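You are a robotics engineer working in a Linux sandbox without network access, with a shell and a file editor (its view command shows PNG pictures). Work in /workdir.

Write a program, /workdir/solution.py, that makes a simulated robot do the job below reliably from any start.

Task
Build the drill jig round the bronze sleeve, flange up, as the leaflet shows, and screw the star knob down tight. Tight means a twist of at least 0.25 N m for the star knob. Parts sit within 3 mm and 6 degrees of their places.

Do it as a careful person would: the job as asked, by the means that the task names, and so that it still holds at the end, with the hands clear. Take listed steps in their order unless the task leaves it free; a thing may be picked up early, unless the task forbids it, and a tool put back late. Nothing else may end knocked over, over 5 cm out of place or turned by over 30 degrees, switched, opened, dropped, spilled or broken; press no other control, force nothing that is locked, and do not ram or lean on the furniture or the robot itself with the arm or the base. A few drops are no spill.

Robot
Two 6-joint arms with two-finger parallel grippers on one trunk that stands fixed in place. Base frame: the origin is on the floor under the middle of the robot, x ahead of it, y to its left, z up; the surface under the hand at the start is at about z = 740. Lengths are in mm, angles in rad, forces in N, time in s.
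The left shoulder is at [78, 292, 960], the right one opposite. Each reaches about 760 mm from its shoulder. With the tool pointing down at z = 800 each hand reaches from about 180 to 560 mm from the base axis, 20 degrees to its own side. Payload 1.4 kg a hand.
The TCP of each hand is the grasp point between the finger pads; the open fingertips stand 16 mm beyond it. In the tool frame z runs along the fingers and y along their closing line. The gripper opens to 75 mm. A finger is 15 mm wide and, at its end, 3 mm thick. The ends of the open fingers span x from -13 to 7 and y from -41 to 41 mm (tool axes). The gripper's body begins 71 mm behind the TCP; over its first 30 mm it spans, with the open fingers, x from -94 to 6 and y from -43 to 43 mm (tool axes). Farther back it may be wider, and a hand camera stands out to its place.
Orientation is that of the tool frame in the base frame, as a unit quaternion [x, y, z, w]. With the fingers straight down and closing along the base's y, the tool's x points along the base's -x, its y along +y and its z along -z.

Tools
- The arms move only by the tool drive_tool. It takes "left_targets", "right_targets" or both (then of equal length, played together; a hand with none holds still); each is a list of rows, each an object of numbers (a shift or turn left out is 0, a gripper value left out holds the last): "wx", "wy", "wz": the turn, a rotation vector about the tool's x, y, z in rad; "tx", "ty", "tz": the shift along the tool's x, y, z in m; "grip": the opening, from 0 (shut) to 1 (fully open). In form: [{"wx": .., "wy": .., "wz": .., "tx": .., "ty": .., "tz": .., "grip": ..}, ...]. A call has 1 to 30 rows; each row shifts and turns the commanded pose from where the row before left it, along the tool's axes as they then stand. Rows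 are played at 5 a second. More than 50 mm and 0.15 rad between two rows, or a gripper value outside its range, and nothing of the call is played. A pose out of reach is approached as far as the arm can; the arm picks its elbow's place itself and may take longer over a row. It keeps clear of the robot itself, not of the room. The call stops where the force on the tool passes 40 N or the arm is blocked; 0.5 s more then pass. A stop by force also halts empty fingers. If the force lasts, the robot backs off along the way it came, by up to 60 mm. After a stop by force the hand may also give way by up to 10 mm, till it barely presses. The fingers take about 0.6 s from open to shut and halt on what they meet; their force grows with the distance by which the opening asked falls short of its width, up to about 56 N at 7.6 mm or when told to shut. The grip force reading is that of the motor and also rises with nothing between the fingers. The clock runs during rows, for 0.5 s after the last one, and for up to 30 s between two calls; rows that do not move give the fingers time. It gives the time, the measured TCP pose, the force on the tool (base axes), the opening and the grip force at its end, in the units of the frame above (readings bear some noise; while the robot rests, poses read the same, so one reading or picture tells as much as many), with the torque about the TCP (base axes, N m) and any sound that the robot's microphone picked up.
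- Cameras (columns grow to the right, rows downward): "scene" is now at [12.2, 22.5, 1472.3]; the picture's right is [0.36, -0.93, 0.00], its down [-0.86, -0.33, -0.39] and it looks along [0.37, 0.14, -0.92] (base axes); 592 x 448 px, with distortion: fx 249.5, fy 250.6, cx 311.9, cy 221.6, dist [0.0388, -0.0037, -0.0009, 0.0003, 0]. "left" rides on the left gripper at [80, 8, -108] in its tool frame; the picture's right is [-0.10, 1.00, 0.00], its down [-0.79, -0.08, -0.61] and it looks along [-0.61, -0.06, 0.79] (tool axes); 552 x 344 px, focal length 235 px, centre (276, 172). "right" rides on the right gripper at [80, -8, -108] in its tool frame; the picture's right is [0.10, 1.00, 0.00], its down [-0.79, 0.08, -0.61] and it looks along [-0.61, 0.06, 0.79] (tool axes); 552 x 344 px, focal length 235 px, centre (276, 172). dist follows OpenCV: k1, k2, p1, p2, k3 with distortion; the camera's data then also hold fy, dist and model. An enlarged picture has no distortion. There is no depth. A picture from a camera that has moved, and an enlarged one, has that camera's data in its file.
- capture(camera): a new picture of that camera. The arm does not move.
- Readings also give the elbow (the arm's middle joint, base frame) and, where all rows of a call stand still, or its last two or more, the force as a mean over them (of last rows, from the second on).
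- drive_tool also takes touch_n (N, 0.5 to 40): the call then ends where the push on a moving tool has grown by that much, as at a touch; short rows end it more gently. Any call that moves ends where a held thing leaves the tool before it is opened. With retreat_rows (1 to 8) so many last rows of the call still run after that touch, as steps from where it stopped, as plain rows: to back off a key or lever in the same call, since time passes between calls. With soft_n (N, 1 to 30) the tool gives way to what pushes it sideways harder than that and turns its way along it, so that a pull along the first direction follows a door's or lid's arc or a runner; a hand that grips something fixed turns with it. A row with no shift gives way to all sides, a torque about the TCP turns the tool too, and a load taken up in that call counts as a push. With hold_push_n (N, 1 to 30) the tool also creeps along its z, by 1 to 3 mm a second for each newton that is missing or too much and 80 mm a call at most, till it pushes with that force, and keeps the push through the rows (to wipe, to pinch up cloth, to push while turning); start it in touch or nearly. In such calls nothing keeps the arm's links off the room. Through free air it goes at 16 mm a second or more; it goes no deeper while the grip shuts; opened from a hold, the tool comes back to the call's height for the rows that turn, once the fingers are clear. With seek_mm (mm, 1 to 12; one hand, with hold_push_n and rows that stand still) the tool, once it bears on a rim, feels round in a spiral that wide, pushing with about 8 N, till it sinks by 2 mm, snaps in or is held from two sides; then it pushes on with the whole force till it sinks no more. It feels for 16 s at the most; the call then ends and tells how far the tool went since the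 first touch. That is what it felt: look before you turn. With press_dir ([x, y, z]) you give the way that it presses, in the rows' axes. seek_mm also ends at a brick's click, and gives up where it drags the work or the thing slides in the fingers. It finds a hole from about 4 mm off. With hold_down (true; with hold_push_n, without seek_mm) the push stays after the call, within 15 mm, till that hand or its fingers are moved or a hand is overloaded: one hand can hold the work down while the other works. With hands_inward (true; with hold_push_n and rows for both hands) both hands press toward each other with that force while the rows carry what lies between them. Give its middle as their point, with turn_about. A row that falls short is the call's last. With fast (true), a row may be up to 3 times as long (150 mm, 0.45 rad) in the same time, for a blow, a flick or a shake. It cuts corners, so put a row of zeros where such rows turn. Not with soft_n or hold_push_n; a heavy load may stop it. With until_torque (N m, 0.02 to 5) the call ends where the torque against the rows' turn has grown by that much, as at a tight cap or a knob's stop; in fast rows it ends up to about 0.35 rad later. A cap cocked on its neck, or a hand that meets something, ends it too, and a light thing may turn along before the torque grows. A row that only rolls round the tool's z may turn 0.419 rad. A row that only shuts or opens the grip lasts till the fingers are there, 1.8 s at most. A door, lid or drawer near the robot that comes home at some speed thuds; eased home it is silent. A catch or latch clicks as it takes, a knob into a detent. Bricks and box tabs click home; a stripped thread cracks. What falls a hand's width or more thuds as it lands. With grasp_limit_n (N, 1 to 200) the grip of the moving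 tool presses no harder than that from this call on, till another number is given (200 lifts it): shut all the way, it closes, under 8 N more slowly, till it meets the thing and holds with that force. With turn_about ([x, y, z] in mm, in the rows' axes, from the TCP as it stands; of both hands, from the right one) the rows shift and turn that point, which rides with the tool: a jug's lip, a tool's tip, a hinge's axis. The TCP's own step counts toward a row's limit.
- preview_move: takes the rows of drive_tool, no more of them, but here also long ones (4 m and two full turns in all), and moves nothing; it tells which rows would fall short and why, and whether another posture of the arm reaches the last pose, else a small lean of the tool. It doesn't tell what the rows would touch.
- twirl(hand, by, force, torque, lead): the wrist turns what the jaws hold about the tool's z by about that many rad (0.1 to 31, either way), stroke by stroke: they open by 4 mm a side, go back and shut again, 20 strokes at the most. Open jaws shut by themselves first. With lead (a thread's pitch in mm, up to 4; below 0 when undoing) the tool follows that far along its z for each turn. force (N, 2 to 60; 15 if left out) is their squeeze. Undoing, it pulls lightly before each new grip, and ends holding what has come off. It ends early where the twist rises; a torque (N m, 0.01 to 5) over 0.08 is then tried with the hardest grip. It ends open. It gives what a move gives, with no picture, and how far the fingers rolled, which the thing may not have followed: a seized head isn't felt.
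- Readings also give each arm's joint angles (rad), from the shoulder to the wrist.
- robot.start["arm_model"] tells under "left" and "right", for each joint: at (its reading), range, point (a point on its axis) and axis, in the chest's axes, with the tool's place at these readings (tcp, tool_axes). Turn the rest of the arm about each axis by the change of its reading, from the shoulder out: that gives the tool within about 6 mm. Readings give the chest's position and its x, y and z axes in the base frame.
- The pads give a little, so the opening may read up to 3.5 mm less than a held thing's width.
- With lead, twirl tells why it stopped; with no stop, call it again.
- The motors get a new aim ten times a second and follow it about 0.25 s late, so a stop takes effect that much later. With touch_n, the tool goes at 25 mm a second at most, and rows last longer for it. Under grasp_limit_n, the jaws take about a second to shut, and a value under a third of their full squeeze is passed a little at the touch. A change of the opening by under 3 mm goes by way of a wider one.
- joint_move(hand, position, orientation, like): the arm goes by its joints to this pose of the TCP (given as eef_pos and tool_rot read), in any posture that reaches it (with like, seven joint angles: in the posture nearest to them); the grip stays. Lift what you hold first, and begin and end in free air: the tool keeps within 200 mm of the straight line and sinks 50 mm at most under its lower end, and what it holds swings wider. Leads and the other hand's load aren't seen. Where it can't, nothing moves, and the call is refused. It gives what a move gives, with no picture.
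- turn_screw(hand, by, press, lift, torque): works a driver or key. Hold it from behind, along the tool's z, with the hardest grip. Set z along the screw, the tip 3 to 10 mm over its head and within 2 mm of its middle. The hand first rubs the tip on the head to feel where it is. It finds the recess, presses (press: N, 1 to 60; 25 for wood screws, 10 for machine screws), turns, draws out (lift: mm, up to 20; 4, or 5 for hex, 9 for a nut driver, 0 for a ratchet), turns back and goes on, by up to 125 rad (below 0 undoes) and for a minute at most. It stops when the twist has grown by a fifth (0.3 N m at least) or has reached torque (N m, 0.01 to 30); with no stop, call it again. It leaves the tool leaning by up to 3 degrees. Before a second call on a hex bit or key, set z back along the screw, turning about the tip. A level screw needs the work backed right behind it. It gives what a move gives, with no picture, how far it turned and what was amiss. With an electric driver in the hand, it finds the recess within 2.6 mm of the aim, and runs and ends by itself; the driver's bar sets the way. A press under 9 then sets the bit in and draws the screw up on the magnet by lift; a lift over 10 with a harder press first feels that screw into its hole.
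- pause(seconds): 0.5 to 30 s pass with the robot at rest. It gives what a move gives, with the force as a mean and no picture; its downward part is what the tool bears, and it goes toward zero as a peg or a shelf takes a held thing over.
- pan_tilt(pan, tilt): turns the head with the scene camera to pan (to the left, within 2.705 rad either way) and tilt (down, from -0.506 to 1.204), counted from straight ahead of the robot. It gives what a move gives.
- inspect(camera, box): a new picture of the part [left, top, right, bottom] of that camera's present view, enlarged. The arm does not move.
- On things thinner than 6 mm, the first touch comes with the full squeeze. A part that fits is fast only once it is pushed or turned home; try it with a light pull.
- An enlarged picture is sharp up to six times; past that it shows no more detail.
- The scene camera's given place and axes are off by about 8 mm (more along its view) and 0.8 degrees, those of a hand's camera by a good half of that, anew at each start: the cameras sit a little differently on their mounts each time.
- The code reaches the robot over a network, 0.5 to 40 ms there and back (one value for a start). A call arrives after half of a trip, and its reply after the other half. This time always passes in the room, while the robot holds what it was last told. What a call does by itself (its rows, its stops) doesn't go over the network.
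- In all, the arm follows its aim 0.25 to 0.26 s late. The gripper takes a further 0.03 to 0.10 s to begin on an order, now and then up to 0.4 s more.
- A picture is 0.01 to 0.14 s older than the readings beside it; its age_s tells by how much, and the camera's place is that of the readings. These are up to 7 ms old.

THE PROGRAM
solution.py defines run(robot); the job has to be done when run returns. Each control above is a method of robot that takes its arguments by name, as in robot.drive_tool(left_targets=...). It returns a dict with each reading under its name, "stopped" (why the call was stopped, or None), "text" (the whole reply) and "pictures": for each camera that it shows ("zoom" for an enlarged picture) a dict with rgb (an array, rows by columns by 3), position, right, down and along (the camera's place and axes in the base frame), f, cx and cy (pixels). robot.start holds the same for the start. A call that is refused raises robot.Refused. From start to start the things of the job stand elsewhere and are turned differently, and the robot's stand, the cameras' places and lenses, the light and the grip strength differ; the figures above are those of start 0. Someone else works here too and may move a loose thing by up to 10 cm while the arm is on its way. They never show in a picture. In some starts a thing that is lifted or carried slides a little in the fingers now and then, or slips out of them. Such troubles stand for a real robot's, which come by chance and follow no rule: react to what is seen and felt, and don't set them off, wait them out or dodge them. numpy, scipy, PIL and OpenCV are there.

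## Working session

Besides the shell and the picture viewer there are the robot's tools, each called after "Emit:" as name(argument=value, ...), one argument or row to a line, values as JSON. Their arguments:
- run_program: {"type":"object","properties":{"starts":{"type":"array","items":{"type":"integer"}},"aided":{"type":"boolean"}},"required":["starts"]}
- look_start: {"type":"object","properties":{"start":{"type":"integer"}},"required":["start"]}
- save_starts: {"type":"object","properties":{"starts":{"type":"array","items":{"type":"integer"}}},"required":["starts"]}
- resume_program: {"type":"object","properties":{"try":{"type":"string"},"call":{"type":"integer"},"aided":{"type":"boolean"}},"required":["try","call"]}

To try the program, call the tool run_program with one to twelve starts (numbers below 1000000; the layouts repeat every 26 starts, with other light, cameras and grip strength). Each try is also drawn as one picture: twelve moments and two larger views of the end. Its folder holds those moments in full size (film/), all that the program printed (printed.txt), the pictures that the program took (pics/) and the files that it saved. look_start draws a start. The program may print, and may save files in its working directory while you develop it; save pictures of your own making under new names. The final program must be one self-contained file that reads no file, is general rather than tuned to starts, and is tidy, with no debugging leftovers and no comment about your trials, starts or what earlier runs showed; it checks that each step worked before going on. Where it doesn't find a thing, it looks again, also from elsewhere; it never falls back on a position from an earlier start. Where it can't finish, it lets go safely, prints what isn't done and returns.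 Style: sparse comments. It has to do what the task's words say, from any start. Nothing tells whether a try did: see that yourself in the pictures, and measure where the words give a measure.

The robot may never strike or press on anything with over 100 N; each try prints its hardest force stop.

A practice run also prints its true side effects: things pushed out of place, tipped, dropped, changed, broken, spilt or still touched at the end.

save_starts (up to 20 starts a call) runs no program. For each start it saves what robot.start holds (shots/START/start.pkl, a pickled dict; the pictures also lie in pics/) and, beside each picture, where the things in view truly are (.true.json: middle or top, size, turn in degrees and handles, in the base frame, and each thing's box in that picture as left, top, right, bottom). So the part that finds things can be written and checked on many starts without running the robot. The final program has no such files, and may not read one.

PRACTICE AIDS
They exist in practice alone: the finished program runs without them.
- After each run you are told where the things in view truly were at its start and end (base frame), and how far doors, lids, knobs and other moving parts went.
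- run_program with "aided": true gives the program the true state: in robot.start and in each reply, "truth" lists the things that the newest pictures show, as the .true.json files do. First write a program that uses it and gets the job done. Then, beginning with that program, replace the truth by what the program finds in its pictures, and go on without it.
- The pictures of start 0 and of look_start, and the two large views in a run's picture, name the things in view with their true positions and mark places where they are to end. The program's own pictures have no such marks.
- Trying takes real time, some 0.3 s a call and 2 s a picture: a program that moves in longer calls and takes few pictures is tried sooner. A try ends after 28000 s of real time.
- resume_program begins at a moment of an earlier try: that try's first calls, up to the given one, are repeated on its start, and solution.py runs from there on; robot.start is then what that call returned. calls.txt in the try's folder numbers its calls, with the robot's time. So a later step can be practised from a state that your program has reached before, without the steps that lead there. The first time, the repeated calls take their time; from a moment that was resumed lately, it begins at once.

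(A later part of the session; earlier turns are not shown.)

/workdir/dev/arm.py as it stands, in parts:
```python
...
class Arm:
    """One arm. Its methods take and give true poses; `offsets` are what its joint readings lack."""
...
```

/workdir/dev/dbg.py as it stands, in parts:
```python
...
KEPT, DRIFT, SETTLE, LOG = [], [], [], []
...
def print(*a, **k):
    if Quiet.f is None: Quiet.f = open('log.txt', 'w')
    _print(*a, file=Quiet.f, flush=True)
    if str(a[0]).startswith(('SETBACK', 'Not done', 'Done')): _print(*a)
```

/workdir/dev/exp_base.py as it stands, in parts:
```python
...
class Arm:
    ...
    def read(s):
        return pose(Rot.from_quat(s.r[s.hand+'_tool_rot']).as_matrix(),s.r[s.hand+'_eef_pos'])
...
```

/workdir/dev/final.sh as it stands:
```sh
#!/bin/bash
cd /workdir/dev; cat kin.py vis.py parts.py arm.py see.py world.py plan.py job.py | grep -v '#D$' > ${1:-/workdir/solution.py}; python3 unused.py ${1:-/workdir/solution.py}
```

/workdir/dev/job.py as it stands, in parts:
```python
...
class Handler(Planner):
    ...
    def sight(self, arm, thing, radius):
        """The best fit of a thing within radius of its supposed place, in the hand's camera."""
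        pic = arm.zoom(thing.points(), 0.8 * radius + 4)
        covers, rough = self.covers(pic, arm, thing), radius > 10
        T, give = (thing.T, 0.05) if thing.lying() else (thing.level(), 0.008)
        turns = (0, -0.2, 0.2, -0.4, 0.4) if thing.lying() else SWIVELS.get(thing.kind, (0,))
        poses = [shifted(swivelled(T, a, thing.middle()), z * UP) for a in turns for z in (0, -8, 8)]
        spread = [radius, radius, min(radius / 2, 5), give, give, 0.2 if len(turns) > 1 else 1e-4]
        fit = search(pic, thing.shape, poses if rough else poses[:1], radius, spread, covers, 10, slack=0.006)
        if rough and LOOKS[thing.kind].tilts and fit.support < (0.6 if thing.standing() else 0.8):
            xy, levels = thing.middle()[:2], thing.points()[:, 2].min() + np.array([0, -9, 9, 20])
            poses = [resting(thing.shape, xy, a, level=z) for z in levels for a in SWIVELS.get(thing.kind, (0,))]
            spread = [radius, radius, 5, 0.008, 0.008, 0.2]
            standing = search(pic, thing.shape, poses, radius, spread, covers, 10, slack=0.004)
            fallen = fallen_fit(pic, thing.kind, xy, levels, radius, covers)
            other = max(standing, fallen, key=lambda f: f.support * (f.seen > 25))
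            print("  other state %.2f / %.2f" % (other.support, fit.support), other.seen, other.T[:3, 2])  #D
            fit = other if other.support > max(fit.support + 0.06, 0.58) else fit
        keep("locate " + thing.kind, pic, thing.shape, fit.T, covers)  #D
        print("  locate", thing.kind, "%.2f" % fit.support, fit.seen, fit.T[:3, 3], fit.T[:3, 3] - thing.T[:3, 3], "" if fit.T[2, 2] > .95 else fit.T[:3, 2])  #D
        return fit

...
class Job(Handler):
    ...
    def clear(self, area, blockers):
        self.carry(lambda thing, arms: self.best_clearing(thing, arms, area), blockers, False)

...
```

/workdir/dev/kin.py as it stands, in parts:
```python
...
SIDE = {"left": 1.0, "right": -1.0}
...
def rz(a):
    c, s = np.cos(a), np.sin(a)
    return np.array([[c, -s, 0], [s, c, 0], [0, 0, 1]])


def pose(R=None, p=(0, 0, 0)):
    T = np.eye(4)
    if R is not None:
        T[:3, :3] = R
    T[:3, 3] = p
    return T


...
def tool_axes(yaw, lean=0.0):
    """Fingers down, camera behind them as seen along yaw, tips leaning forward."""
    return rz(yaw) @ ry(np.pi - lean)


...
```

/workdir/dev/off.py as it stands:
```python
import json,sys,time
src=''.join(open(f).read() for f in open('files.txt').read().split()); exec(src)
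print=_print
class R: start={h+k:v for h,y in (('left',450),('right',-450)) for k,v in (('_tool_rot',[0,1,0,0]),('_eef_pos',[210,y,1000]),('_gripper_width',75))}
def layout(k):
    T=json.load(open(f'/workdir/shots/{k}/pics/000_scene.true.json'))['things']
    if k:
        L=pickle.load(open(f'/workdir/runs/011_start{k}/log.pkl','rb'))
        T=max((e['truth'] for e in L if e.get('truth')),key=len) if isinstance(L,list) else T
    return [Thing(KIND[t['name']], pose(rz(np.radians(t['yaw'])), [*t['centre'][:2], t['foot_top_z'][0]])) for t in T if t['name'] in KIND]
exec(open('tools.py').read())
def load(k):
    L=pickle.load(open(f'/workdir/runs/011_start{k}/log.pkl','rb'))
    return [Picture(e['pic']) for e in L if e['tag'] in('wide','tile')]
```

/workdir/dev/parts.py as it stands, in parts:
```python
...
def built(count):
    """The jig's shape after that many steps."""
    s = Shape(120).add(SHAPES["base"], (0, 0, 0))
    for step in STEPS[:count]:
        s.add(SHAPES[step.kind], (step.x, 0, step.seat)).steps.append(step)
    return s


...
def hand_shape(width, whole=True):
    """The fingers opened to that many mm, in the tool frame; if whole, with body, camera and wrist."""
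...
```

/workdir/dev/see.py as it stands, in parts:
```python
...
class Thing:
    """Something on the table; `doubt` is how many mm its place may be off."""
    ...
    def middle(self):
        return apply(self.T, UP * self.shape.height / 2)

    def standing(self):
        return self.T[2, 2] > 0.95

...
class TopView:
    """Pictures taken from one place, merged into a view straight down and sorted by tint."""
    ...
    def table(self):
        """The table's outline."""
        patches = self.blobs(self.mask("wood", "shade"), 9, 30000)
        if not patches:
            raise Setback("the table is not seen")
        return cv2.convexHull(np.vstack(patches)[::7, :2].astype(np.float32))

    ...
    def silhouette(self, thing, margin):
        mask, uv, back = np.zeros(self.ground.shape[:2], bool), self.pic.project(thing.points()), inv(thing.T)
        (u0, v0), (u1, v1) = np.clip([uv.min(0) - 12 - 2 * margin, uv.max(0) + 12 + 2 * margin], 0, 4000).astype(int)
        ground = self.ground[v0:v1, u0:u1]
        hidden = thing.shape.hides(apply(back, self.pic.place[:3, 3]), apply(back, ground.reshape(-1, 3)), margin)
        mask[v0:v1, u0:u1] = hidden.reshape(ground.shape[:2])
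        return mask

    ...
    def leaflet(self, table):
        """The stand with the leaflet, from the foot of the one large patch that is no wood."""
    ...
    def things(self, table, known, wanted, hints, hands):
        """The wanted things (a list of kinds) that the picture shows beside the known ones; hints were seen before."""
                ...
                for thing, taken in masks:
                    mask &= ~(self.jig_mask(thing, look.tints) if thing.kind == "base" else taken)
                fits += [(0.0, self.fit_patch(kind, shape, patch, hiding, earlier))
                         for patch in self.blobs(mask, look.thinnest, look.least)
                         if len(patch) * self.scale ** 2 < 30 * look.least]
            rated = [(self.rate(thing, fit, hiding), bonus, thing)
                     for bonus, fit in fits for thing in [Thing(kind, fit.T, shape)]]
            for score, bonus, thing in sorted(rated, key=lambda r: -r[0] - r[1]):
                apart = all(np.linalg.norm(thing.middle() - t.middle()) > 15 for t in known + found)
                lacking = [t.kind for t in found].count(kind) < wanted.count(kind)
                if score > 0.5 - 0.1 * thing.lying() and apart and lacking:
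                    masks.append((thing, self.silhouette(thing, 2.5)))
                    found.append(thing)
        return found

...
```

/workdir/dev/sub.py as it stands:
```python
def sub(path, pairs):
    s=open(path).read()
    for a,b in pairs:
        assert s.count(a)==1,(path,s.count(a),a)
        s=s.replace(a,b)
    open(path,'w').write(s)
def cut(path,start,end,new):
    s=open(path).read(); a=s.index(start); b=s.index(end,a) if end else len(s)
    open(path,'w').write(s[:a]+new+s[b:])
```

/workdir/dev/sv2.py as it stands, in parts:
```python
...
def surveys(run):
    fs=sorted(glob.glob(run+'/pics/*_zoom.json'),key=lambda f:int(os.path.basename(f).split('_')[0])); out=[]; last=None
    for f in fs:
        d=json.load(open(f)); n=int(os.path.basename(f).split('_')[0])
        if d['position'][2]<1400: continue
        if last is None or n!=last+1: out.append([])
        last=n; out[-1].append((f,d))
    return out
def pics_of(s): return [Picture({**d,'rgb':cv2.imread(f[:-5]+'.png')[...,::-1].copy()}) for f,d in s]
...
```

Emit:
run_program(
  starts=[39,46,47,48],
)

```text
start 39: the program ran to its end; ended at 2017 s after 866 calls; force stops 0; side effects: none; picture: runs/033_start39/film.png
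truly, at the start (base frame, mm): jig base middle [434.0, 209.0, 814.0], turned 10.0 degrees; rest ring middle [464.0, 444.0, 746.0], turned -159.0 degrees; bronze sleeve middle [359.0, 490.0, 771.0], turned -170.0 degrees; guide pillar middle [608.0, 125.0, 796.0], turned -100.0 degrees; drill bush middle [549.0, -180.0, 752.0], turned 108.0 degrees; guide pillar middle [598.0, 69.0, 796.0], turned -100.0 degrees; drill bush middle [394.0, -12.0, 752.0], turned -37.0 degrees; bush plate middle [591.0, 375.0, 746.0], turned -60.0 degrees; clamping collar middle [372.0, 84.0, 753.0], turned 45.0 degrees; star knob middle [437.0, -140.0, 753.0], turned -146.0 degrees; pillar holder middle [593.0, 42.0, 750.0], turned -100.0 degrees
truly, at the end (base frame, mm): jig base middle [434.0, 209.0, 814.0], turned 10.0 degrees; rest ring middle [434.0, 208.0, 766.0], turned 135.0 degrees; bronze sleeve middle [433.0, 209.0, 803.0], turned 139.0 degrees; guide pillar middle [489.0, 218.0, 796.0], turned -21.0 degrees; drill bush middle [411.0, 205.0, 847.0], turned -17.0 degrees; guide pillar middle [378.0, 200.0, 796.0], turned -95.0 degrees; drill bush middle [456.0, 213.0, 847.0], turned -10.0 degrees; bush plate middle [433.0, 209.0, 840.0], turned 10.0 degrees; clamping collar middle [434.0, 209.0, 859.0], turned 84.0 degrees; star knob middle [434.0, 209.0, 885.0], turned -124.0 degrees
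Done: will drop [np.str_('pillar'), np.str_('knob'), np.str_('collar')]
SETBACK the ring slipped out 108.2 
SETBACK the ring slipped out 163.6 
SETBACK the pillar slipped out 443.8 
SETBACK the collar slipped out 1253.7 
SETBACK the knob slipped out 1399.5 
Done: the jig is built and the knob is tight.

start 46: the program ran to its end; ended at 1979 s after 861 calls; force stops 0; side effects: none; picture: runs/033_start46/film.png
truly, at the start (base frame, mm): jig base middle [550.0, 346.0, 814.0], turned 80.0 degrees; rest ring middle [291.0, 406.0, 746.0], turned -96.0 degrees; bronze sleeve middle [482.0, 534.0, 771.0], turned 73.0 degrees; guide pillar middle [481.0, -11.0, 796.0], turned -97.0 degrees; drill bush middle [586.0, 8.0, 752.0], turned -36.0 degrees; guide pillar middle [474.0, -66.0, 796.0], turned -97.0 degrees; drill bush middle [403.0, -41.0, 752.0], turned -12.0 degrees; bush plate middle [369.0, 286.0, 746.0], turned -28.0 degrees; clamping collar middle [439.0, 105.0, 753.0], turned -169.0 degrees; star knob middle [545.0, 79.0, 753.0], turned 112.0 degrees; pillar holder middle [470.0, -94.0, 750.0], turned -97.0 degrees
truly, at the end (base frame, mm): jig base middle [414.0, 244.0, 814.0], turned 80.0 degrees; rest ring middle [414.0, 244.0, 766.0], turned -92.0 degrees; bronze sleeve middle [414.0, 244.0, 803.0], turned 33.0 degrees; guide pillar middle [424.0, 299.0, 796.0], turned -11.0 degrees; drill bush middle [410.0, 221.0, 847.0], turned -91.0 degrees; guide pillar middle [404.0, 189.0, 796.0], turned 6.0 degrees; drill bush middle [418.0, 266.0, 847.0], turned 95.0 degrees; bush plate middle [414.0, 244.0, 840.0], turned 80.0 degrees; clamping collar middle [414.0, 244.0, 859.0], turned 91.0 degrees; star knob middle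 [414.0, 244.0, 885.0], turned -113.0 degrees
Done: will drop [np.str_('pillar'), np.str_('bush'), np.str_('knob')]
SETBACK the pillar slipped out 468.7 
SETBACK the bush slipped out 846.0 
SETBACK the knob slipped out 1397.2 
Done: the jig is built and the knob is tight.

start 47: the program ran to its end; ended at 1432 s after 916 calls; force stops 0; side effects: jig pillar on the floor; picture: runs/033_start47/film.png
truly, at the start (base frame, mm): jig base middle [318.0, -197.0, 814.0], turned 113.0 degrees; rest ring middle [273.0, -59.0, 746.0], turned 20.0 degrees; bronze sleeve middle [437.0, 143.0, 771.0], turned 92.0 degrees; guide pillar middle [479.0, -389.0, 796.0], turned -89.0 degrees; drill bush middle [469.0, -330.0, 752.0], turned -77.0 degrees; guide pillar middle [480.0, -445.0, 796.0], turned -89.0 degrees; drill bush middle [416.0, -234.0, 752.0], turned -81.0 degrees; bush plate middle [510.0, -178.0, 746.0], turned -47.0 degrees; clamping collar middle [594.0, -308.0, 753.0], turned 26.0 degrees; star knob middle [307.0, -548.0, 753.0], turned -170.0 degrees; pillar holder middle [480.0, -473.0, 750.0], turned -89.0 degrees
truly, at the end (base frame, mm): jig base middle [318.0, -197.0, 814.0], turned 113.0 degrees; rest ring middle [318.0, -197.0, 766.0], turned -3.0 degrees; bronze sleeve middle [317.0, -197.0, 803.0], turned 27.0 degrees; guide pillar middle [479.0, -389.0, 796.0], turned -89.0 degrees; drill bush middle [469.0, -330.0, 752.0], turned -77.0 degrees; guide pillar middle [147.0, -316.0, 11.0], turned -62.0 degrees; drill bush middle [416.0, -234.0, 752.0], turned -81.0 degrees; bush plate middle [510.0, -178.0, 746.0], turned -47.0 degrees; clamping collar middle [594.0, -308.0, 753.0], turned 26.0 degrees; star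 knob middle [307.0, -548.0, 753.0], turned -170.0 degrees; pillar holder middle [481.0, -473.0, 750.0], turned -90.0 degrees
Done: will drop [np.str_('sleeve'), np.str_('pillar'), np.str_('collar')]
SETBACK the sleeve slipped out 245.5 
SETBACK the pillar slipped out 536.2 
SETBACK the pillar is nowhere to be seen 660.2 
SETBACK the pillar is nowhere to be seen 781.9 
SETBACK the pillar is nowhere to be seen 908.2 
SETBACK the pillar is nowhere to be seen 1039.5 
SETBACK the pillar is nowhere to be seen 1171.4 
SETBACK the pillar is nowhere to be seen 1295.2 
SETBACK the pillar is nowhere to be seen 1423.6 
Not done, still to be fitted: pillar, pillar, plate, bush, bush, collar, knob

start 48: the program ran to its end; ended at 2709 s after 1102 calls; force stops 0; side effects: none; picture: runs/033_start48/film.png
truly, at the start (base frame, mm): jig base middle [399.0, -249.0, 814.0], turned -18.0 degrees; rest ring middle [534.0, -37.0, 746.0], turned -159.0 degrees; bronze sleeve middle [429.0, 459.0, 771.0], turned -143.0 degrees; guide pillar middle [530.0, -126.0, 796.0], turned -86.0 degrees; drill bush middle [559.0, -387.0, 752.0], turned 129.0 degrees; guide pillar middle [534.0, -181.0, 796.0], turned -86.0 degrees; drill bush middle [660.0, -31.0, 752.0], turned 29.0 degrees; bush plate middle [534.0, 263.0, 746.0], turned 73.0 degrees; clamping collar middle [363.0, -108.0, 753.0], turned -51.0 degrees; star knob middle [486.0, 126.0, 753.0], turned -53.0 degrees; pillar holder middle [536.0, -209.0, 750.0], turned -86.0 degrees
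truly, at the end (base frame, mm): jig base middle [399.0, -249.0, 814.0], turned -19.0 degrees; rest ring middle [398.0, -249.0, 766.0], turned 34.0 degrees; bronze sleeve middle [398.0, -249.0, 803.0], turned -175.0 degrees; guide pillar middle [451.0, -267.0, 796.0], turned -140.0 degrees; drill bush middle [377.0, -242.0, 847.0], turned 101.0 degrees; guide pillar middle [345.0, -231.0, 796.0], turned -88.0 degrees; drill bush middle [420.0, -256.0, 847.0], turned 27.0 degrees; bush plate middle [398.0, -249.0, 840.0], turned -18.0 degrees; clamping collar middle [398.0, -250.0, 859.0], turned -98.0 degrees; star knob middle [399.0, -249.0, 885.0], turned -93.0 degrees
Done: will drop [np.str_('bush'), np.str_('knob'), np.str_('sleeve')]
SETBACK the sleeve slipped out 295.6 
SETBACK the pillar slipped out 578.7 
SETBACK the pillar is not where it was 618.0 
SETBACK the pillar is not where it was 674.3 
SETBACK the pillar is not where it was 726.4 
SETBACK the pillar is not where it was 892.6 
SETBACK the plate slipped out 1196.4 
SETBACK the bush slipped out 1377.7 
SETBACK the bush is not where it was 1419.1 
SETBACK the knob slipped out 2094.4 
Done: the jig is built and the knob is tight.
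```

```bash
cd /workdir/runs; sed -n '/SETBACK the pillar slipped/,/plate.*cost/p' 033_start48/log.txt | cut -c1-260 | head -120
```

```text
SETBACK the pillar slipped out 578.7 
STOCK [('leaflet', 741, 49), ('base', 415, -231), ('holder', 552, -190), ('plate', 548, 283), ('knob', 501, 143), ('pillar', 553, -163), ('pillar', 629, -191, 'LYING'), ('collar', 380, -92), ('bush', 576, -365), ('bush', 677, -12)] missing []
  other state 0.26 / 0.73 115 [-0. -0.  1.]
  locate pillar 0.73 5 [ 650.76 -177.53  758.35] [21.49 13.45  7.95] [-1.   -0.06  0.  ]
Setback: the pillar is not where it was
SETBACK the pillar is not where it was 618.0 
STOCK [('leaflet', 741, 49), ('base', 415, -231), ('holder', 552, -190), ('plate', 548, 283), ('knob', 501, 143), ('pillar', 551, -163), ('pillar', 629, -191, 'LYING'), ('collar', 380, -92), ('bush', 677, -12), ('bush', 576, -365)] missing []
  other state 0.29 / 0.30 108 [0. 0. 1.]
  locate pillar 0.30 34 [ 599.64 -215.63  749.84] [-29.67 -24.56  -0.49] [-0.72  0.69  0.01]
Setback: the pillar is not where it was
SETBACK the pillar is not where it was 674.3 
STOCK [('leaflet', 741, 49), ('base', 415, -231), ('holder', 552, -190), ('plate', 548, 282), ('knob', 501, 143), ('pillar', 551, -163), ('pillar', 629, -191, 'LYING'), ('collar', 380, -92), ('bush', 677, -12), ('bush', 576, -365)] missing []
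  other state 0.31 / 0.41 102 [ 0.84 -0.49  0.22]
  locate pillar 0.41 8 [ 650.51 -177.89  758.46] [21.21 13.15  8.13] [-1.   -0.06  0.01]
Setback: the pillar is not where it was
SETBACK the pillar is not where it was 726.4 
STOCK [('leaflet', 741, 49), ('base', 415, -231), ('holder', 552, -190), ('plate', 548, 282), ('knob', 501, 143), ('pillar', 551, -163), ('pillar', 629, -191, 'LYING'), ('collar', 380, -92), ('bush', 677, -12), ('bush', 576, -365)] missing []
  other state 0.69 / 0.44 286 [-0. -0.  1.]
  locate pillar 0.69 286 [ 530.   -171.27  750.17] [-99.29  19.61  -0.25] 
pillar right cost 0.4 [  28. -165.] False t 782.0
  locate pillar 0.78 245 [ 530.53 -173.6   747.58] [ 0.52 -2.32 -2.59] 
  locate pillar 0.81 256 [ 529.58 -172.79  747.68] [-0.94  0.81  0.1 ] 
  at grasp [ 0.6  -0.42 -0.95]
  width 20.1 53.6
  load 0.76 241 [-0.17  0.05 -0.03] [ 0.05 -0.25 -0.02] 19.8
  load 0.73 243 [ 0.   -0.13 -0.53] [-0.22  1.43  0.06] 19.8
  jig 0.79 544 [-20.22 -13.77  -1.77] [-0.33 -0.07]
  part at [ 19.15  12.98 103.14] [ 1.11  0.94 -0.36]
  load 0.70 241 [0.12 0.07 0.94] [ 0.23 -2.13 -0.08] 19.8
  jig 0.85 352 [-1.39  0.6   0.33] [-0.18 -0.15]
  part at [ 1.19 -0.77 24.51] [ 0.12 -2.3  -0.15]
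  jig 0.86 336 [ 0.38 -0.46  0.3 ] [-0.26  0.06]
  part at [-0.59  0.76 24.15] [ 0.34  0.05 -0.03]
  pushed [ 0.09  0.3  -6.6 ] [1.5, 0.5, -1.6] [-0.56  0.  ]
  seat push 2 [-0.16  0.01 -0.39]
  jig 0.84 318 [-0.98 -0.08 -0.03] [-0.17 -0.11]
  seen 0.74 158 [ 0.36  0.09 -0.1 ]
  other state 0.09 / 0.05 147 [-0.  0.  1.]
  locate pillar 0.05 76 [ 625.66 -187.85  751.67] [-3.63  3.03  1.25] [-0.97  0.26 -0.  ]
Setback: the pillar is not where it was
SETBACK the pillar is not where it was 892.6 
STOCK [('leaflet', 741, 49), ('base', 415, -231), ('holder', 551, -190), ('plate', 548, 282), ('knob', 501, 143), ('pillar', 413, -45, 'LYING'), ('collar', 380, -92), ('bush', 677, -12), ('bush', 576, -365)] missing []
  other state 0.45 / 0.69 212 [0.45 0.89 0.12]
  locate pillar 0.69 213 [388.78 -54.58 751.59] [-24.4   -9.74   0.93] [0.43 0.9  0.01]
pillar right cost 5.4 [-48. 105.] False t 949.2
  locate pillar 0.72 309 [387.82 -55.37 752.85] [-0.96 -0.79  1.26] [0.43 0.9  0.01]
  locate pillar 0.78 289 [387.59 -54.78 752.7 ] [-0.23  0.59 -0.14] [0.43 0.9  0.01]
  locate pillar 0.86 250 [388.42 -54.88 752.72] [ 0.82 -0.1   0.01] [0.43 0.9  0.01]
  at grasp [-0.68 -0.51  1.02]
  width 19.7 53.8
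  load 0.83 390 [-0.5   0.08  1.34] [0.02 0.15 0.01] 19.7
tight travel -1.9
  load 0.77 383 [-0.02  0.07 -0.18] [ 0.03 -0.03  0.02] 19.7
  jig 0.70 817 [-21.79 -12.13   2.34] [ 0.2  -0.18]
  part at [-11.65  20.13  97.86] [ 0.59  0.68 -0.6 ]
  load 0.75 385 [ 0.02 -0.1  -0.01] [-0.07 -0.02 -0.05] 19.7
  jig 0.71 765 [-0.12 -0.56  0.12] [ 0.36 -0.2 ]
  part at [-0.99 -0.35 25.1 ] [0.13 0.12 0.04]
  jig 0.71 772 [0.27 0.03 0.21] [ 0.34 -0.06]
  part at [ 0.11 -0.4  23.53] [-0.04  0.17 -0.11]
  pushed [  1.6    0.08 -12.13] [1.6, 0.3, -2.7] [0.36 0.  ]
  seat push 2 [ 0.21  0.05 -1.3 ]
  jig 0.70 746 [-0.23 -0.14 -0.62] [0.32 0.05]
  seen 0.77 168 [-0.43  0.38 -1.15]
  locate plate 0.83 302 [524.17 270.29 737.7 ] [-23.92 -12.12  -4.44] 
plate left cost 4.5 [-13.   0.] (array([395.,  50.]), array([0., 0., 1.])) t 1074.2
```

```bash
cd /workdir/runs; sed -n '1,45p' 033_start39/log.txt | cut -c1-220; echo ======; sed -n '/pillar.*cost/,+25p' 033_start47/log.txt | cut -c1-260 | head -40
```

```text
STOCK [('leaflet', 695, 283), ('base', 431, 210), ('holder', 590, 42), ('plate', 589, 375), ('sleeve', 359, 493), ('knob', 433, -139), ('ring', 463, 446), ('pillar', 606, 125), ('pillar', 597, 70), ('collar', 369, 86), (
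fingers left 0.96 [-1.95  3.05  4.08]
cal left 0.82 worst 0.3 [-0.16  0.67  0.62  2.55  0.94  0.03] [422.13 206.79 739.92] [-0.11  0.01]
cal left 0.80 worst 0.7 [ 0.02 -0.41  1.47  2.86  1.56  1.55] [416.19 204.01 739.28] [-0.09  0.33]
cal left 0.82 worst 0.9 [ 0.08 -0.11  1.31  2.97  1.51  1.99] [414.15 204.8  740.64] [0.18 0.19]
cal left 0.80 worst 0.9 [ 0.07 -0.12  1.27  3.08  1.49  1.98] [414.1  205.86 739.74] [-0.2   0.22]
cal left 0.79 worst 1.5 [ 0.06 -0.01  1.12  3.16  1.48  1.97] [412.82 206.56 739.99] [ 0.02 -0.  ]
cal left 0.84 worst 2.3 [ 0.06 -0.06  1.1   3.22  1.47  1.94] [416.28 206.09 739.87] [0.05 0.2 ]
calibrated [ 0.51 -0.03  1.07  3.22  1.47  1.96]
  locate ring 0.85 353 [444.93 446.32 740.42] [-18.     0.7    0.95] 
ring left cost 1.5 [-13. -75.] False t 86.5
  locate ring 0.79 706 [444.55 444.28 741.21] [-0.38 -2.04  0.79] 
  locate ring 0.80 746 [444.4  443.66 741.1 ] [-0.15 -0.63 -0.11] 
  at grasp [-0.25  0.86  0.79]
Done: will drop [np.str_('pillar'), np.str_('knob'), np.str_('collar')]
  width 41.1 55.4
STOP 108.2 stopped in row 4 (left hand): the held thing left the tool; the commanded pose is now the measured one []
Setback: the ring slipped out
SETBACK the ring slipped out 108.2 
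STOCK [('leaflet', 695, 283), ('base', 431, 210), ('holder', 590, 42), ('plate', 589, 375), ('sleeve', 359, 493), ('knob', 433, -138), ('ring', 458, 445), ('pillar', 606, 125), ('pillar', 597, 70), ('collar', 369, 86), (
  locate ring 0.84 353 [440.14 443.93 740.58] [-17.57  -0.84   1.11] 
ring left cost 2.9 [-13. -75.] False t 134.3
  locate ring 0.78 708 [439.23 442.52 741.35] [-0.9  -1.42  0.77] 
  locate ring 0.78 746 [439.19 442.19 741.39] [-0.05 -0.33  0.04] 
  at grasp [ 0.3  -0.05 -0.73]
  width 40.9 54.8
STOP 163.6 stopped in row 5 (left hand): the held thing left the tool; the commanded pose is now the measured one []
Setback: the ring slipped out
SETBACK the ring slipped out 163.6 
STOCK [('leaflet', 695, 283), ('base', 431, 210), ('holder', 590, 42), ('plate', 589, 375), ('sleeve', 359, 493), ('knob', 433, -138), ('ring', 454, 443), ('pillar', 606, 125), ('pillar', 596, 70), ('collar', 369, 86), (
  locate ring 0.82 354 [435.94 441.4  740.19] [-18.42  -1.29   0.7 ] 
ring left cost 4.4 [-13. -75.] False t 191.2
  locate ring 0.79 704 [435.76 441.08 740.89] [-0.18 -0.32  0.7 ] 
  locate ring 0.80 746 [435.94 441.26 740.98] [0.18 0.18 0.09] 
  at grasp [0.2  0.16 0.46]
  width 40.7 55.4
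  load 0.80 655 [ 0.13 -0.1  -0.11] [-0.11  0.38 -0.02] 40.7
  load 0.79 654 [-0.    0.01  0.02] [ 0.01 -0.05  0.  ] 40.7
  jig 0.72 533 [2.75 1.2  1.95] [0.48 0.08]
  part at [ -0.22  -2.76 169.06] [ 0.27 -0.41 -0.27]
  jig 0.72 639 [-0.3   0.6  -0.22] [0.48 0.15]
  part at [  0.59  -0.64 153.68] [-0.    0.12 -0.1 ]
  pushed [  2.28   1.27 -11.03] [-1.8, 0.5, -2.2] [0.27 0.  ]
  load 0.77 540 [-0.06  0.01  0.09] [-0.01  0.17 -0.  ] 40.7
  jig 0.81 580 [-0.85 -1.97  0.18] [0.46 0.17]
======
pillar right cost 0.5 [  0. -30.] False t 493.2
  locate pillar 0.71 348 [ 486.09 -449.14  746.99] [-0.5   1.68  1.68] 
  locate pillar 0.72 324 [ 486.3  -449.17  747.09] [ 0.21 -0.03  0.11] 
  at grasp [-0.38  0.76 -0.98]
  width 19.9 51.0
  load 0.74 272 [ 1.53  0.09 -0.19] [-0.06 -0.86  0.  ] 19.9
Setback: the pillar slipped out
SETBACK the pillar slipped out 536.2 
STOCK [('leaflet', 648, -52), ('base', 320, -203), ('holder', 484, -483), ('plate', 514, -185), ('knob', 307, -558), ('pillar', 485, -400), ('collar', 599, -317), ('bush', 419, -242), ('bush', 473, -338)] missing ['pillar']
STOCK [('leaflet', 648, -52), ('base', 320, -203), ('holder', 484, -483), ('plate', 514, -185), ('knob', 307, -558), ('pillar', 485, -400), ('collar', 599, -317), ('bush', 419, -242), ('bush', 473, -338)] missing ['pillar']
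STOCK [('leaflet', 648, -52), ('base', 320, -203), ('holder', 484, -483), ('plate', 514, -185), ('knob', 307, -558), ('pillar', 485, -400), ('collar', 599, -317), ('bush', 419, -242), ('bush', 473, -338)] missing ['pillar']
STOCK [('leaflet', 648, -52), ('base', 320, -203), ('holder', 484, -483), ('plate', 514, -185), ('knob', 307, -558), ('pillar', 485, -400), ('collar', 599, -317), ('bush', 419, -242), ('bush', 473, -338)] missing ['pillar']
STOCK [('leaflet', 648, -52), ('base', 320, -203), ('holder', 484, -483), ('plate', 514, -185), ('knob', 307, -558), ('pillar', 485, -400), ('collar', 599, -317), ('bush', 419, -242), ('bush', 473, -338)] missing ['pillar']
STOCK [('leaflet', 648, -52), ('base', 320, -203), ('holder', 484, -483), ('plate', 514, -185), ('knob', 307, -558), ('pillar', 485, -400), ('collar', 599, -317), ('bush', 419, -242), ('bush', 473, -338)] missing ['pillar']
STOCK [('leaflet', 648, -52), ('base', 320, -203), ('holder', 484, -483), ('plate', 514, -185), ('knob', 307, -558), ('pillar', 485, -400), ('collar', 599, -317), ('bush', 419, -242), ('bush', 473, -338)] missing ['pillar']
STOCK [('leaflet', 648, -52), ('base', 320, -203), ('holder', 484, -483), ('plate', 514, -185), ('knob', 307, -558), ('pillar', 485, -400), ('collar', 599, -317), ('bush', 419, -242), ('bush', 473, -338)] missing ['pillar']
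STOCK [('leaflet', 648, -52), ('base', 320, -203), ('holder', 484, -483), ('plate', 514, -185), ('knob', 307, -558), ('pillar', 485, -400), ('collar', 599, -317), ('bush', 419, -242), ('bush', 473, -338)] missing ['pillar']
STOCK [('leaflet', 648, -52), ('base', 320, -203), ('holder', 484, -483), ('plate', 514, -185), ('knob', 307, -558), ('pillar', 485, -400), ('collar', 599, -317), ('bush', 419, -242), ('bush', 473, -338)] missing ['pillar']
STOCK [('leaflet', 648, -52), ('base', 320, -203), ('holder', 484, -483), ('plate', 514, -185), ('knob', 307, -558), ('pillar', 485, -400), ('collar', 599, -317), ('bush', 419, -242), ('bush', 473, -338)] missing ['pillar']
STOCK [('leaflet', 648, -52), ('base', 320, -203), ('holder', 484, -483), ('plate', 514, -185), ('knob', 307, -558), ('pillar', 485, -400), ('collar', 599, -317), ('bush', 419, -242), ('bush', 473, -338)] missing ['pillar']
STOCK [('leaflet', 648, -52), ('base', 320, -203), ('holder', 484, -483), ('plate', 514, -185), ('knob', 307, -558), ('pillar', 485, -400), ('collar', 599, -317), ('bush', 419, -242), ('bush', 473, -338)] missing ['pillar']
STOCK [('leaflet', 648, -52), ('base', 320, -203), ('holder', 484, -483), ('plate', 514, -185), ('knob', 307, -558), ('pillar', 485, -400), ('collar', 599, -317), ('bush', 419, -242), ('bush', 473, -338)] missing ['pillar']
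Setback: the pillar is nowhere to be seen
SETBACK the pillar is nowhere to be seen 660.2 
STOCK [('leaflet', 648, -52), ('base', 320, -203), ('holder', 484, -483), ('plate', 514, -185), ('knob', 307, -558), ('pillar', 485, -400), ('collar', 599, -317), ('bush', 419, -242), ('bush', 473, -338)] missing ['pillar']
STOCK [('leaflet', 648, -52), ('base', 320, -203), ('holder', 484, -483), ('plate', 514, -185), ('knob', 307, -558), ('pillar', 485, -400), ('collar', 599, -317), ('bush', 419, -242), ('bush', 473, -338)] missing ['pillar']
```

View /workdir/runs/033_start48/film.png

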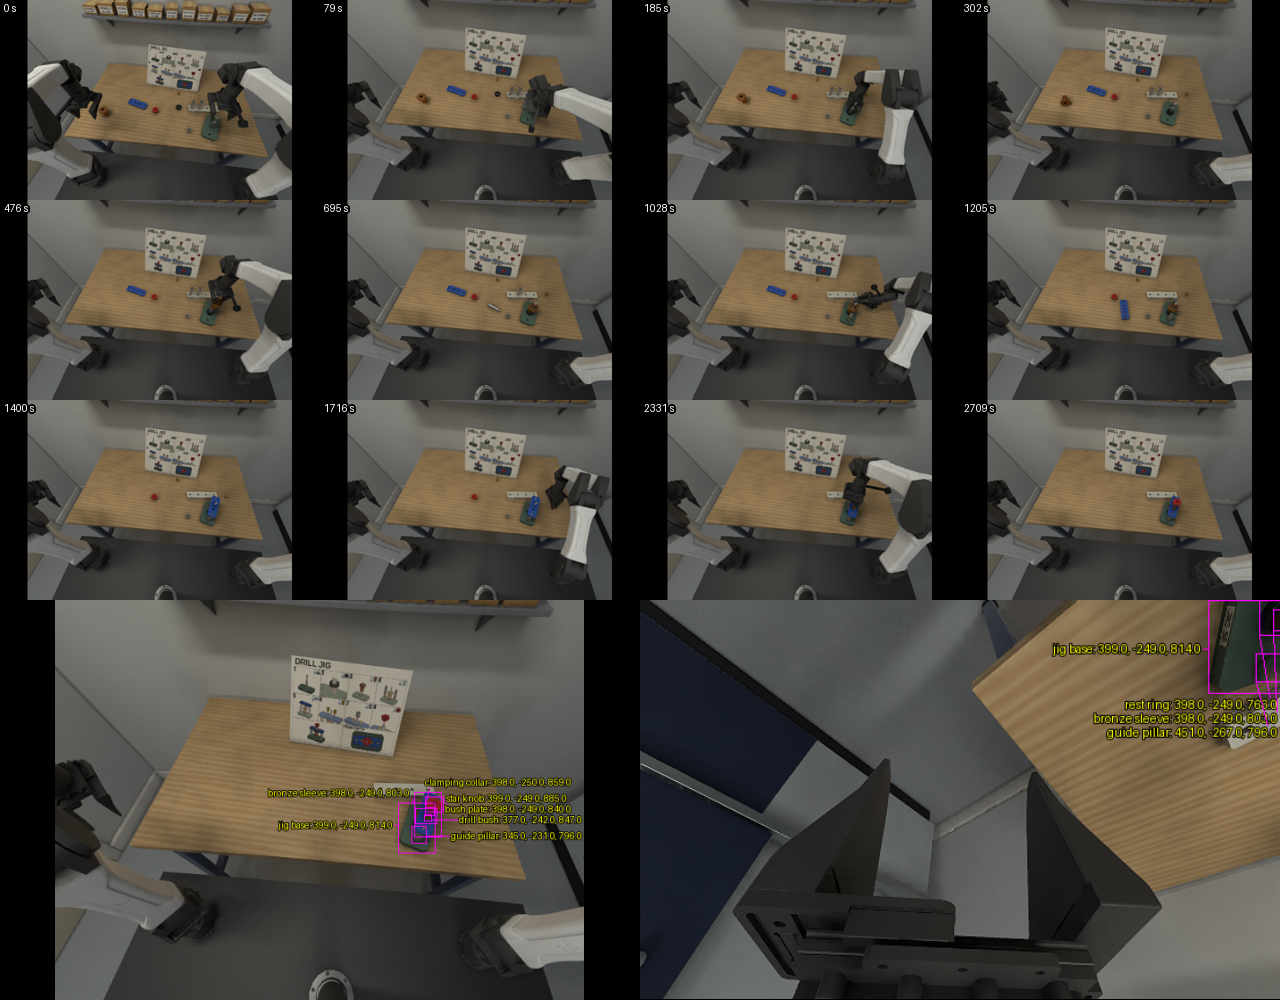

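```bash
cd /workdir/runs/033_start48; ls stock*; grep -c STOCK log.txt; grep -n "STOCK" log.txt | cut -c1-40; python3 -c "
import cv2
im=cv2.imread('stock5.jpg'); print(im.shape)
cv2.imwrite('/workdir/pics/a.png', cv2.resize(im[200:750,850:1450],None,fx=1.7,fy=1.7))"
```

```text
stock1.jpg
stock10.jpg
stock11.jpg
stock12.jpg
stock2.jpg
stock3.jpg
stock4.jpg
stock5.jpg
stock6.jpg
stock7.jpg
stock8.jpg
stock9.jpg
12
1:STOCK [('leaflet', 741, 49), ('base', 
50:STOCK [('leaflet', 741, 49), ('base',
103:STOCK [('leaflet', 741, 49), ('base'
108:STOCK [('leaflet', 741, 49), ('base'
113:STOCK [('leaflet', 741, 49), ('base'
118:STOCK [('leaflet', 741, 49), ('base'
143:STOCK [('leaflet', 741, 49), ('base'
190:STOCK [('leaflet', 741, 49), ('base'
221:STOCK [('leaflet', 741, 49), ('base'
222:STOCK [('leaflet', 741, 49), ('base'
227:STOCK [('leaflet', 741, 49), ('base'
334:STOCK [('leaflet', 741, 49), ('base'
(962, 1850, 3)
```

View /workdir/pics/a.png

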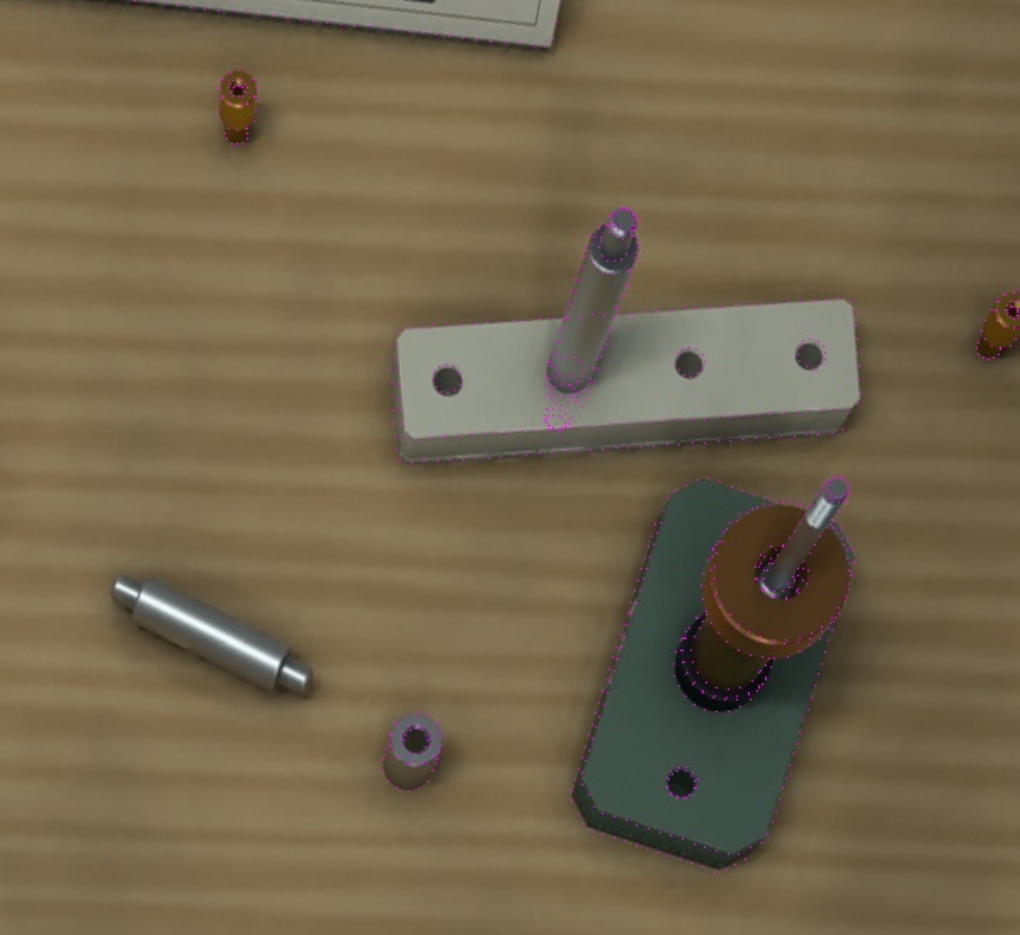

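```bash
cd /workdir/dev; python3 - <<'E'
from sub import sub
sub('see.py', [('''                apart = all(np.linalg.norm(thing.middle() - t.middle()) > 15 for t in known + found)
''','''                own = self.silhouette(thing, 0.0)
                apart = all(np.linalg.norm(thing.middle() - t.middle()) > 15
                            and (t.kind != kind or taken[own].sum() < 0.6 * own.sum()) for t, taken in masks)
''')])
sub('job.py', [('''            fit = other if other.support > max(fit.support + 0.06, 0.58) else fit
''','''            fit = other if other.support > max(fit.support * (fit.seen > 25) + 0.06, 0.58) else fit
''')])
E
cat > sv3.py <<'E'
exec(open('sv2.py').read().split("if __name__")[0])
run='/workdir/runs/033_start48'; S=surveys(run)
class RR: start={h+k:v for h,y in (('left',1),('right',-1)) for k,v in (('_tool_rot',Rot.from_matrix(tool_axes(.8*y,.1)).as_quat()),('_eef_pos',[215,520*y,1000]),('_gripper_width',75))}
hands=[Thing('hand',Arm(RR,h).pose(),hand_shape(75)) for h in SIDE]
print(len(S))
for k in (2,4):
    LOG.clear(); p=TopView(pics_of(S[k]),None); tab=p.table(); lf=p.leaflet(tab)
    b=Thing('base',pose(rz(np.radians(-18)),[415,-231,740]),built(2))
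    th=p.things(tab,lf,['base','holder','plate','knob','pillar','pillar','collar','bush','bush'],[b],hands)
    print([(t.kind,*t.T[:2,3].round(),t.standing()) for t in th if t.kind=='pillar'],len(th)); print([l for l in LOG if l[0]=='pillar'])
E
python3 sv3.py; grep -n "def print" -A3 dbg.py off.py | head; cd ../runs; grep -B3 "slipped out" 0[23]*/log.txt | grep "STOP\|SETBACK" | cut -c1-130 | grep -B0 -A1 "left the tool" | head -80
```

```text
12
[('pillar', np.float64(551.0), np.float64(-163.0), np.True_), ('pillar', np.float64(413.0), np.float64(-45.0), np.False_)] 9
[('pillar', 0.06, 85, array([ 558., -274.,  746.]), np.float64(1.0), np.float64(0.3580013606470633)), ('pillar', 0.07, 95, array([ 558., -219.,  747.]), np.float64(1.0), np.float64(0.3261807964587879)), ('pillar', 0.71, 88, array([ 550., -162.,  747.]), np.float64(1.0), np.float64(0.7689542483660131)), ('pillar', 0.07, 98, array([ 549., -106.,  748.]), np.float64(1.0), np.float64(0.33026966973033023)), ('pillar', 0.62, 124, array([415., -45., 747.]), np.float64(0.0), np.float64(0.7754806055852362)), ('pillar', 0.64, 38, array([ 627., -191.,  754.]), np.float64(-0.0), np.float64(0.48872437384895445)), ('pillar', 0.29, 119, array([422., -10., 750.]), np.float64(0.2), np.float64(-0.022605440920017178))]
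[('pillar', np.float64(551.0), np.float64(-163.0), np.True_), ('pillar', np.float64(413.0), np.float64(-45.0), np.False_)] 9
[('pillar', 0.05, 93, array([ 559., -275.,  747.]), np.float64(1.0), np.float64(0.34282780076720937)), ('pillar', 0.07, 95, array([ 558., -218.,  747.]), np.float64(1.0), np.float64(0.3249630723781388)), ('pillar', 0.71, 88, array([ 550., -162.,  747.]), np.float64(1.0), np.float64(0.7738921647093412)), ('pillar', 0.07, 99, array([ 550., -109.,  748.]), np.float64(1.0), np.float64(0.3291947262002239)), ('pillar', 0.62, 125, array([415., -45., 747.]), np.float64(0.0), np.float64(0.7751846206212724)), ('pillar', 0.65, 39, array([ 628., -191.,  752.]), np.float64(-0.0), np.float64(0.48924170814945633)), ('pillar', 0.3, 118, array([423., -11., 747.]), np.float64(0.2), np.float64(-0.015082766912196621))]
dbg.py:40:def print(*a, **k):
dbg.py-41-    if Quiet.f is None: Quiet.f = open('log.txt', 'w')
dbg.py-42-    _print(*a, file=Quiet.f, flush=True)
dbg.py-43-    if str(a[0]).startswith(('SETBACK', 'Not done', 'Done')): _print(*a)
026_start11/log.txt-STOP 172.3 stopped in row 7 (left hand): the held thing left the tool; the commanded pose is now the measured 
026_start11/log.txt:SETBACK the ring slipped out 172.3
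--
026_start5/log.txt-STOP 111.6 stopped in row 12 (left hand): the held thing left the tool; the commanded pose is now the measured 
026_start5/log.txt:SETBACK the sleeve slipped out 111.6
026_start5/log.txt-STOP 444.6 stopped in row 7 (left hand): the held thing left the tool; the commanded pose is now the measured o
026_start5/log.txt:SETBACK the sleeve slipped out 444.6
026_start6/log.txt-STOP 113.8 stopped in row 8 (left hand): the held thing left the tool; the commanded pose is now the measured o
026_start6/log.txt:SETBACK the knob slipped out 113.8
026_start6/log.txt-STOP 580.2 stopped in row 9 (left hand): the held thing left the tool; the commanded pose is now the measured o
026_start6/log.txt:SETBACK the pillar slipped out 580.2
--
027_start34/log.txt-STOP 817.5 stopped in row 9 (left hand): the held thing left the tool; the commanded pose is now the measured 
027_start34/log.txt:SETBACK the plate slipped out 817.5
--
031_start15/log.txt-STOP 639.3 stopped in row 10 (left hand): the held thing left the tool; the commanded pose is now the measured
031_start15/log.txt:SETBACK the plate slipped out 639.3
031_start18/log.txt-STOP 659.5 stopped in row 4 (left hand): the held thing left the tool; the commanded pose is now the measured 
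031_start18/log.txt:SETBACK the plate slipped out 659.5
031_start18/log.txt-STOP 713.5 stopped in row 14 (left hand): the held thing left the tool; the commanded pose is now the measured
031_start18/log.txt:SETBACK the plate slipped out 713.5
032_start18/log.txt-STOP 698.8 stopped in row 9 (left hand): the held thing left the tool; the commanded pose is now the measured 
032_start18/log.txt:SETBACK the plate slipped out 698.8
--
033_start39/log.txt-STOP 108.2 stopped in row 4 (left hand): the held thing left the tool; the commanded pose is now the measured 
033_start39/log.txt:SETBACK the ring slipped out 108.2 
033_start39/log.txt-STOP 163.6 stopped in row 5 (left hand): the held thing left the tool; the commanded pose is now the measured 
033_start39/log.txt:SETBACK the ring slipped out 163.6 
--
033_start48/log.txt-STOP 578.7 stopped in row 8 (right hand): the held thing left the tool; the commanded pose is now the measured
033_start48/log.txt:SETBACK the pillar slipped out 578.7 
033_start48/log.txt-STOP 1196.4 stopped in row 10 (right hand): the held thing left the tool; the commanded pose is now the measur
033_start48/log.txt:SETBACK the plate slipped out 1196.4 
```

```bash
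cd /workdir/dev; ./final.sh; grep -n "#" ../solution.py | cut -c1-150; grep -n "print(\|open(" ../solution.py; sed -n 1,25p ../solution.py; tail -45 ../solution.py
```

```text
unused def run
lines 2216 long []
16:# ---- Geometry and kinematics ----
119:# ---- Fitting shapes to pictures ----
123:# support: the share of the edges that the picture bears out; seen: how many edge points were in view.
413:# ---- The parts, the leaflet's steps and the hand ----
501:# Per kind: width between the fingers, height of the fingertips over its foot, turn after which it looks the same.
507:# The leaflet's steps: kind, place on the base (x, height of its foot), heights where it has to find a hole or pin.
529:# A finger's outline as its camera sees it, for a shut gripper.
553:# ---- One arm ----
767:# ---- Finding things on the table ----
769:# Log brightness and log colour ratios (red, blue to green), all relative to the wooden table.
773:# Per kind: its tints, the thinnest and the least of them that counts (mm, square mm), the tilts it can lie at.
998:# ---- Surveying, moving about and calibrating ----
1216:# ---- Planning ----
1224:# lean: of the hand against the part's axis; turn: from the part's own frame, or the fixture's, to the frame as held.
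1538:# ---- Handling and fitting ----
1540:TIGHT = 0.55  # N m as read at the wrist, which includes the joints' friction
2044:# ---- The job ----
2191:            print(f"Setback: {trouble}")
2210:            print("Not done, still to be fitted:", ", ".join(step.kind for step in STEPS[self.done:]))
2212:            print("Done: the jig is built and the knob is tight.")
"""Builds the drill jig round the bronze sleeve and screws the star knob down tight.

The head's camera surveys the table. Each arm learns the error of its joint readings from views of the jig's base.
Parts are found, taken and fitted by matching their edges in the hand's camera; after a setback the table is surveyed
anew. Lengths are in mm, angles in rad, forces in N; poses are 4 x 4 matrices.
"""
from collections import Counter, namedtuple
from functools import lru_cache

import cv2
import numpy as np
from scipy.optimize import least_squares
from scipy.spatial import ConvexHull, cKDTree
from scipy.spatial.transform import Rotation as Rot

# ---- Geometry and kinematics ----

UP = np.array([0.0, 0.0, 1.0])
SIDE = {"left": 1.0, "right": -1.0}
UPPER, FORE, FORE_BEND = 264.0, 252.24, 0.2402
WRIST, HAND, HAND_OFF = 73.9, 166.4, 44.0
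Q_LOW = np.array([-2.5, -1.53, 0.30, -1.535, -1.5, -2.059])
Q_HIGH = np.array([2.5, 2.05, 3.05, 1.535, 1.5, 2.059])


                    self.stow(arm)
            arm.force = np.zeros(3)
        if self.pending and self.busy.target()[2, 3] < TABLE + STUD_TOP + 60:
            self.busy.grip(min(GRIPS[STEPS[self.done].kind][0] + 9, 75))
            self.clear_of_jig(self.busy)

    def take_bearings(self):
        self.empty_hands()
        self.survey()
        if "base" in self.missing():
            self.hunt("base")
        if self.pending:
            self.resume()

    def attempt(self, action):
        """Tells whether the action went well."""
        try:
            action()
        except (Setback, self.robot.Refused, ValueError) as trouble:
            print(f"Setback: {trouble}")
            if isinstance(trouble, self.robot.Refused):
                for arm in self.arms:
                    arm.resync()
            return False
        return True

    def work(self):
        well, rounds = False, 0
        while self.done < len(STEPS) and rounds < PATIENCE:
            before = self.done
            well = self.attempt(self.advance if well else self.take_bearings)
            rounds = 0 if self.done > before else rounds + (1 if well else 2)
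        for _ in range(3):
            if self.attempt(self.empty_hands):
                break
        for arm in self.arms:
            self.attempt(lambda: self.park(arm))
        if self.done < len(STEPS):
            print("Not done, still to be fitted:", ", ".join(step.kind for step in STEPS[self.done:]))
        else:
            print("Done: the jig is built and the knob is tight.")


def run(robot):
    Job(robot).work()
```

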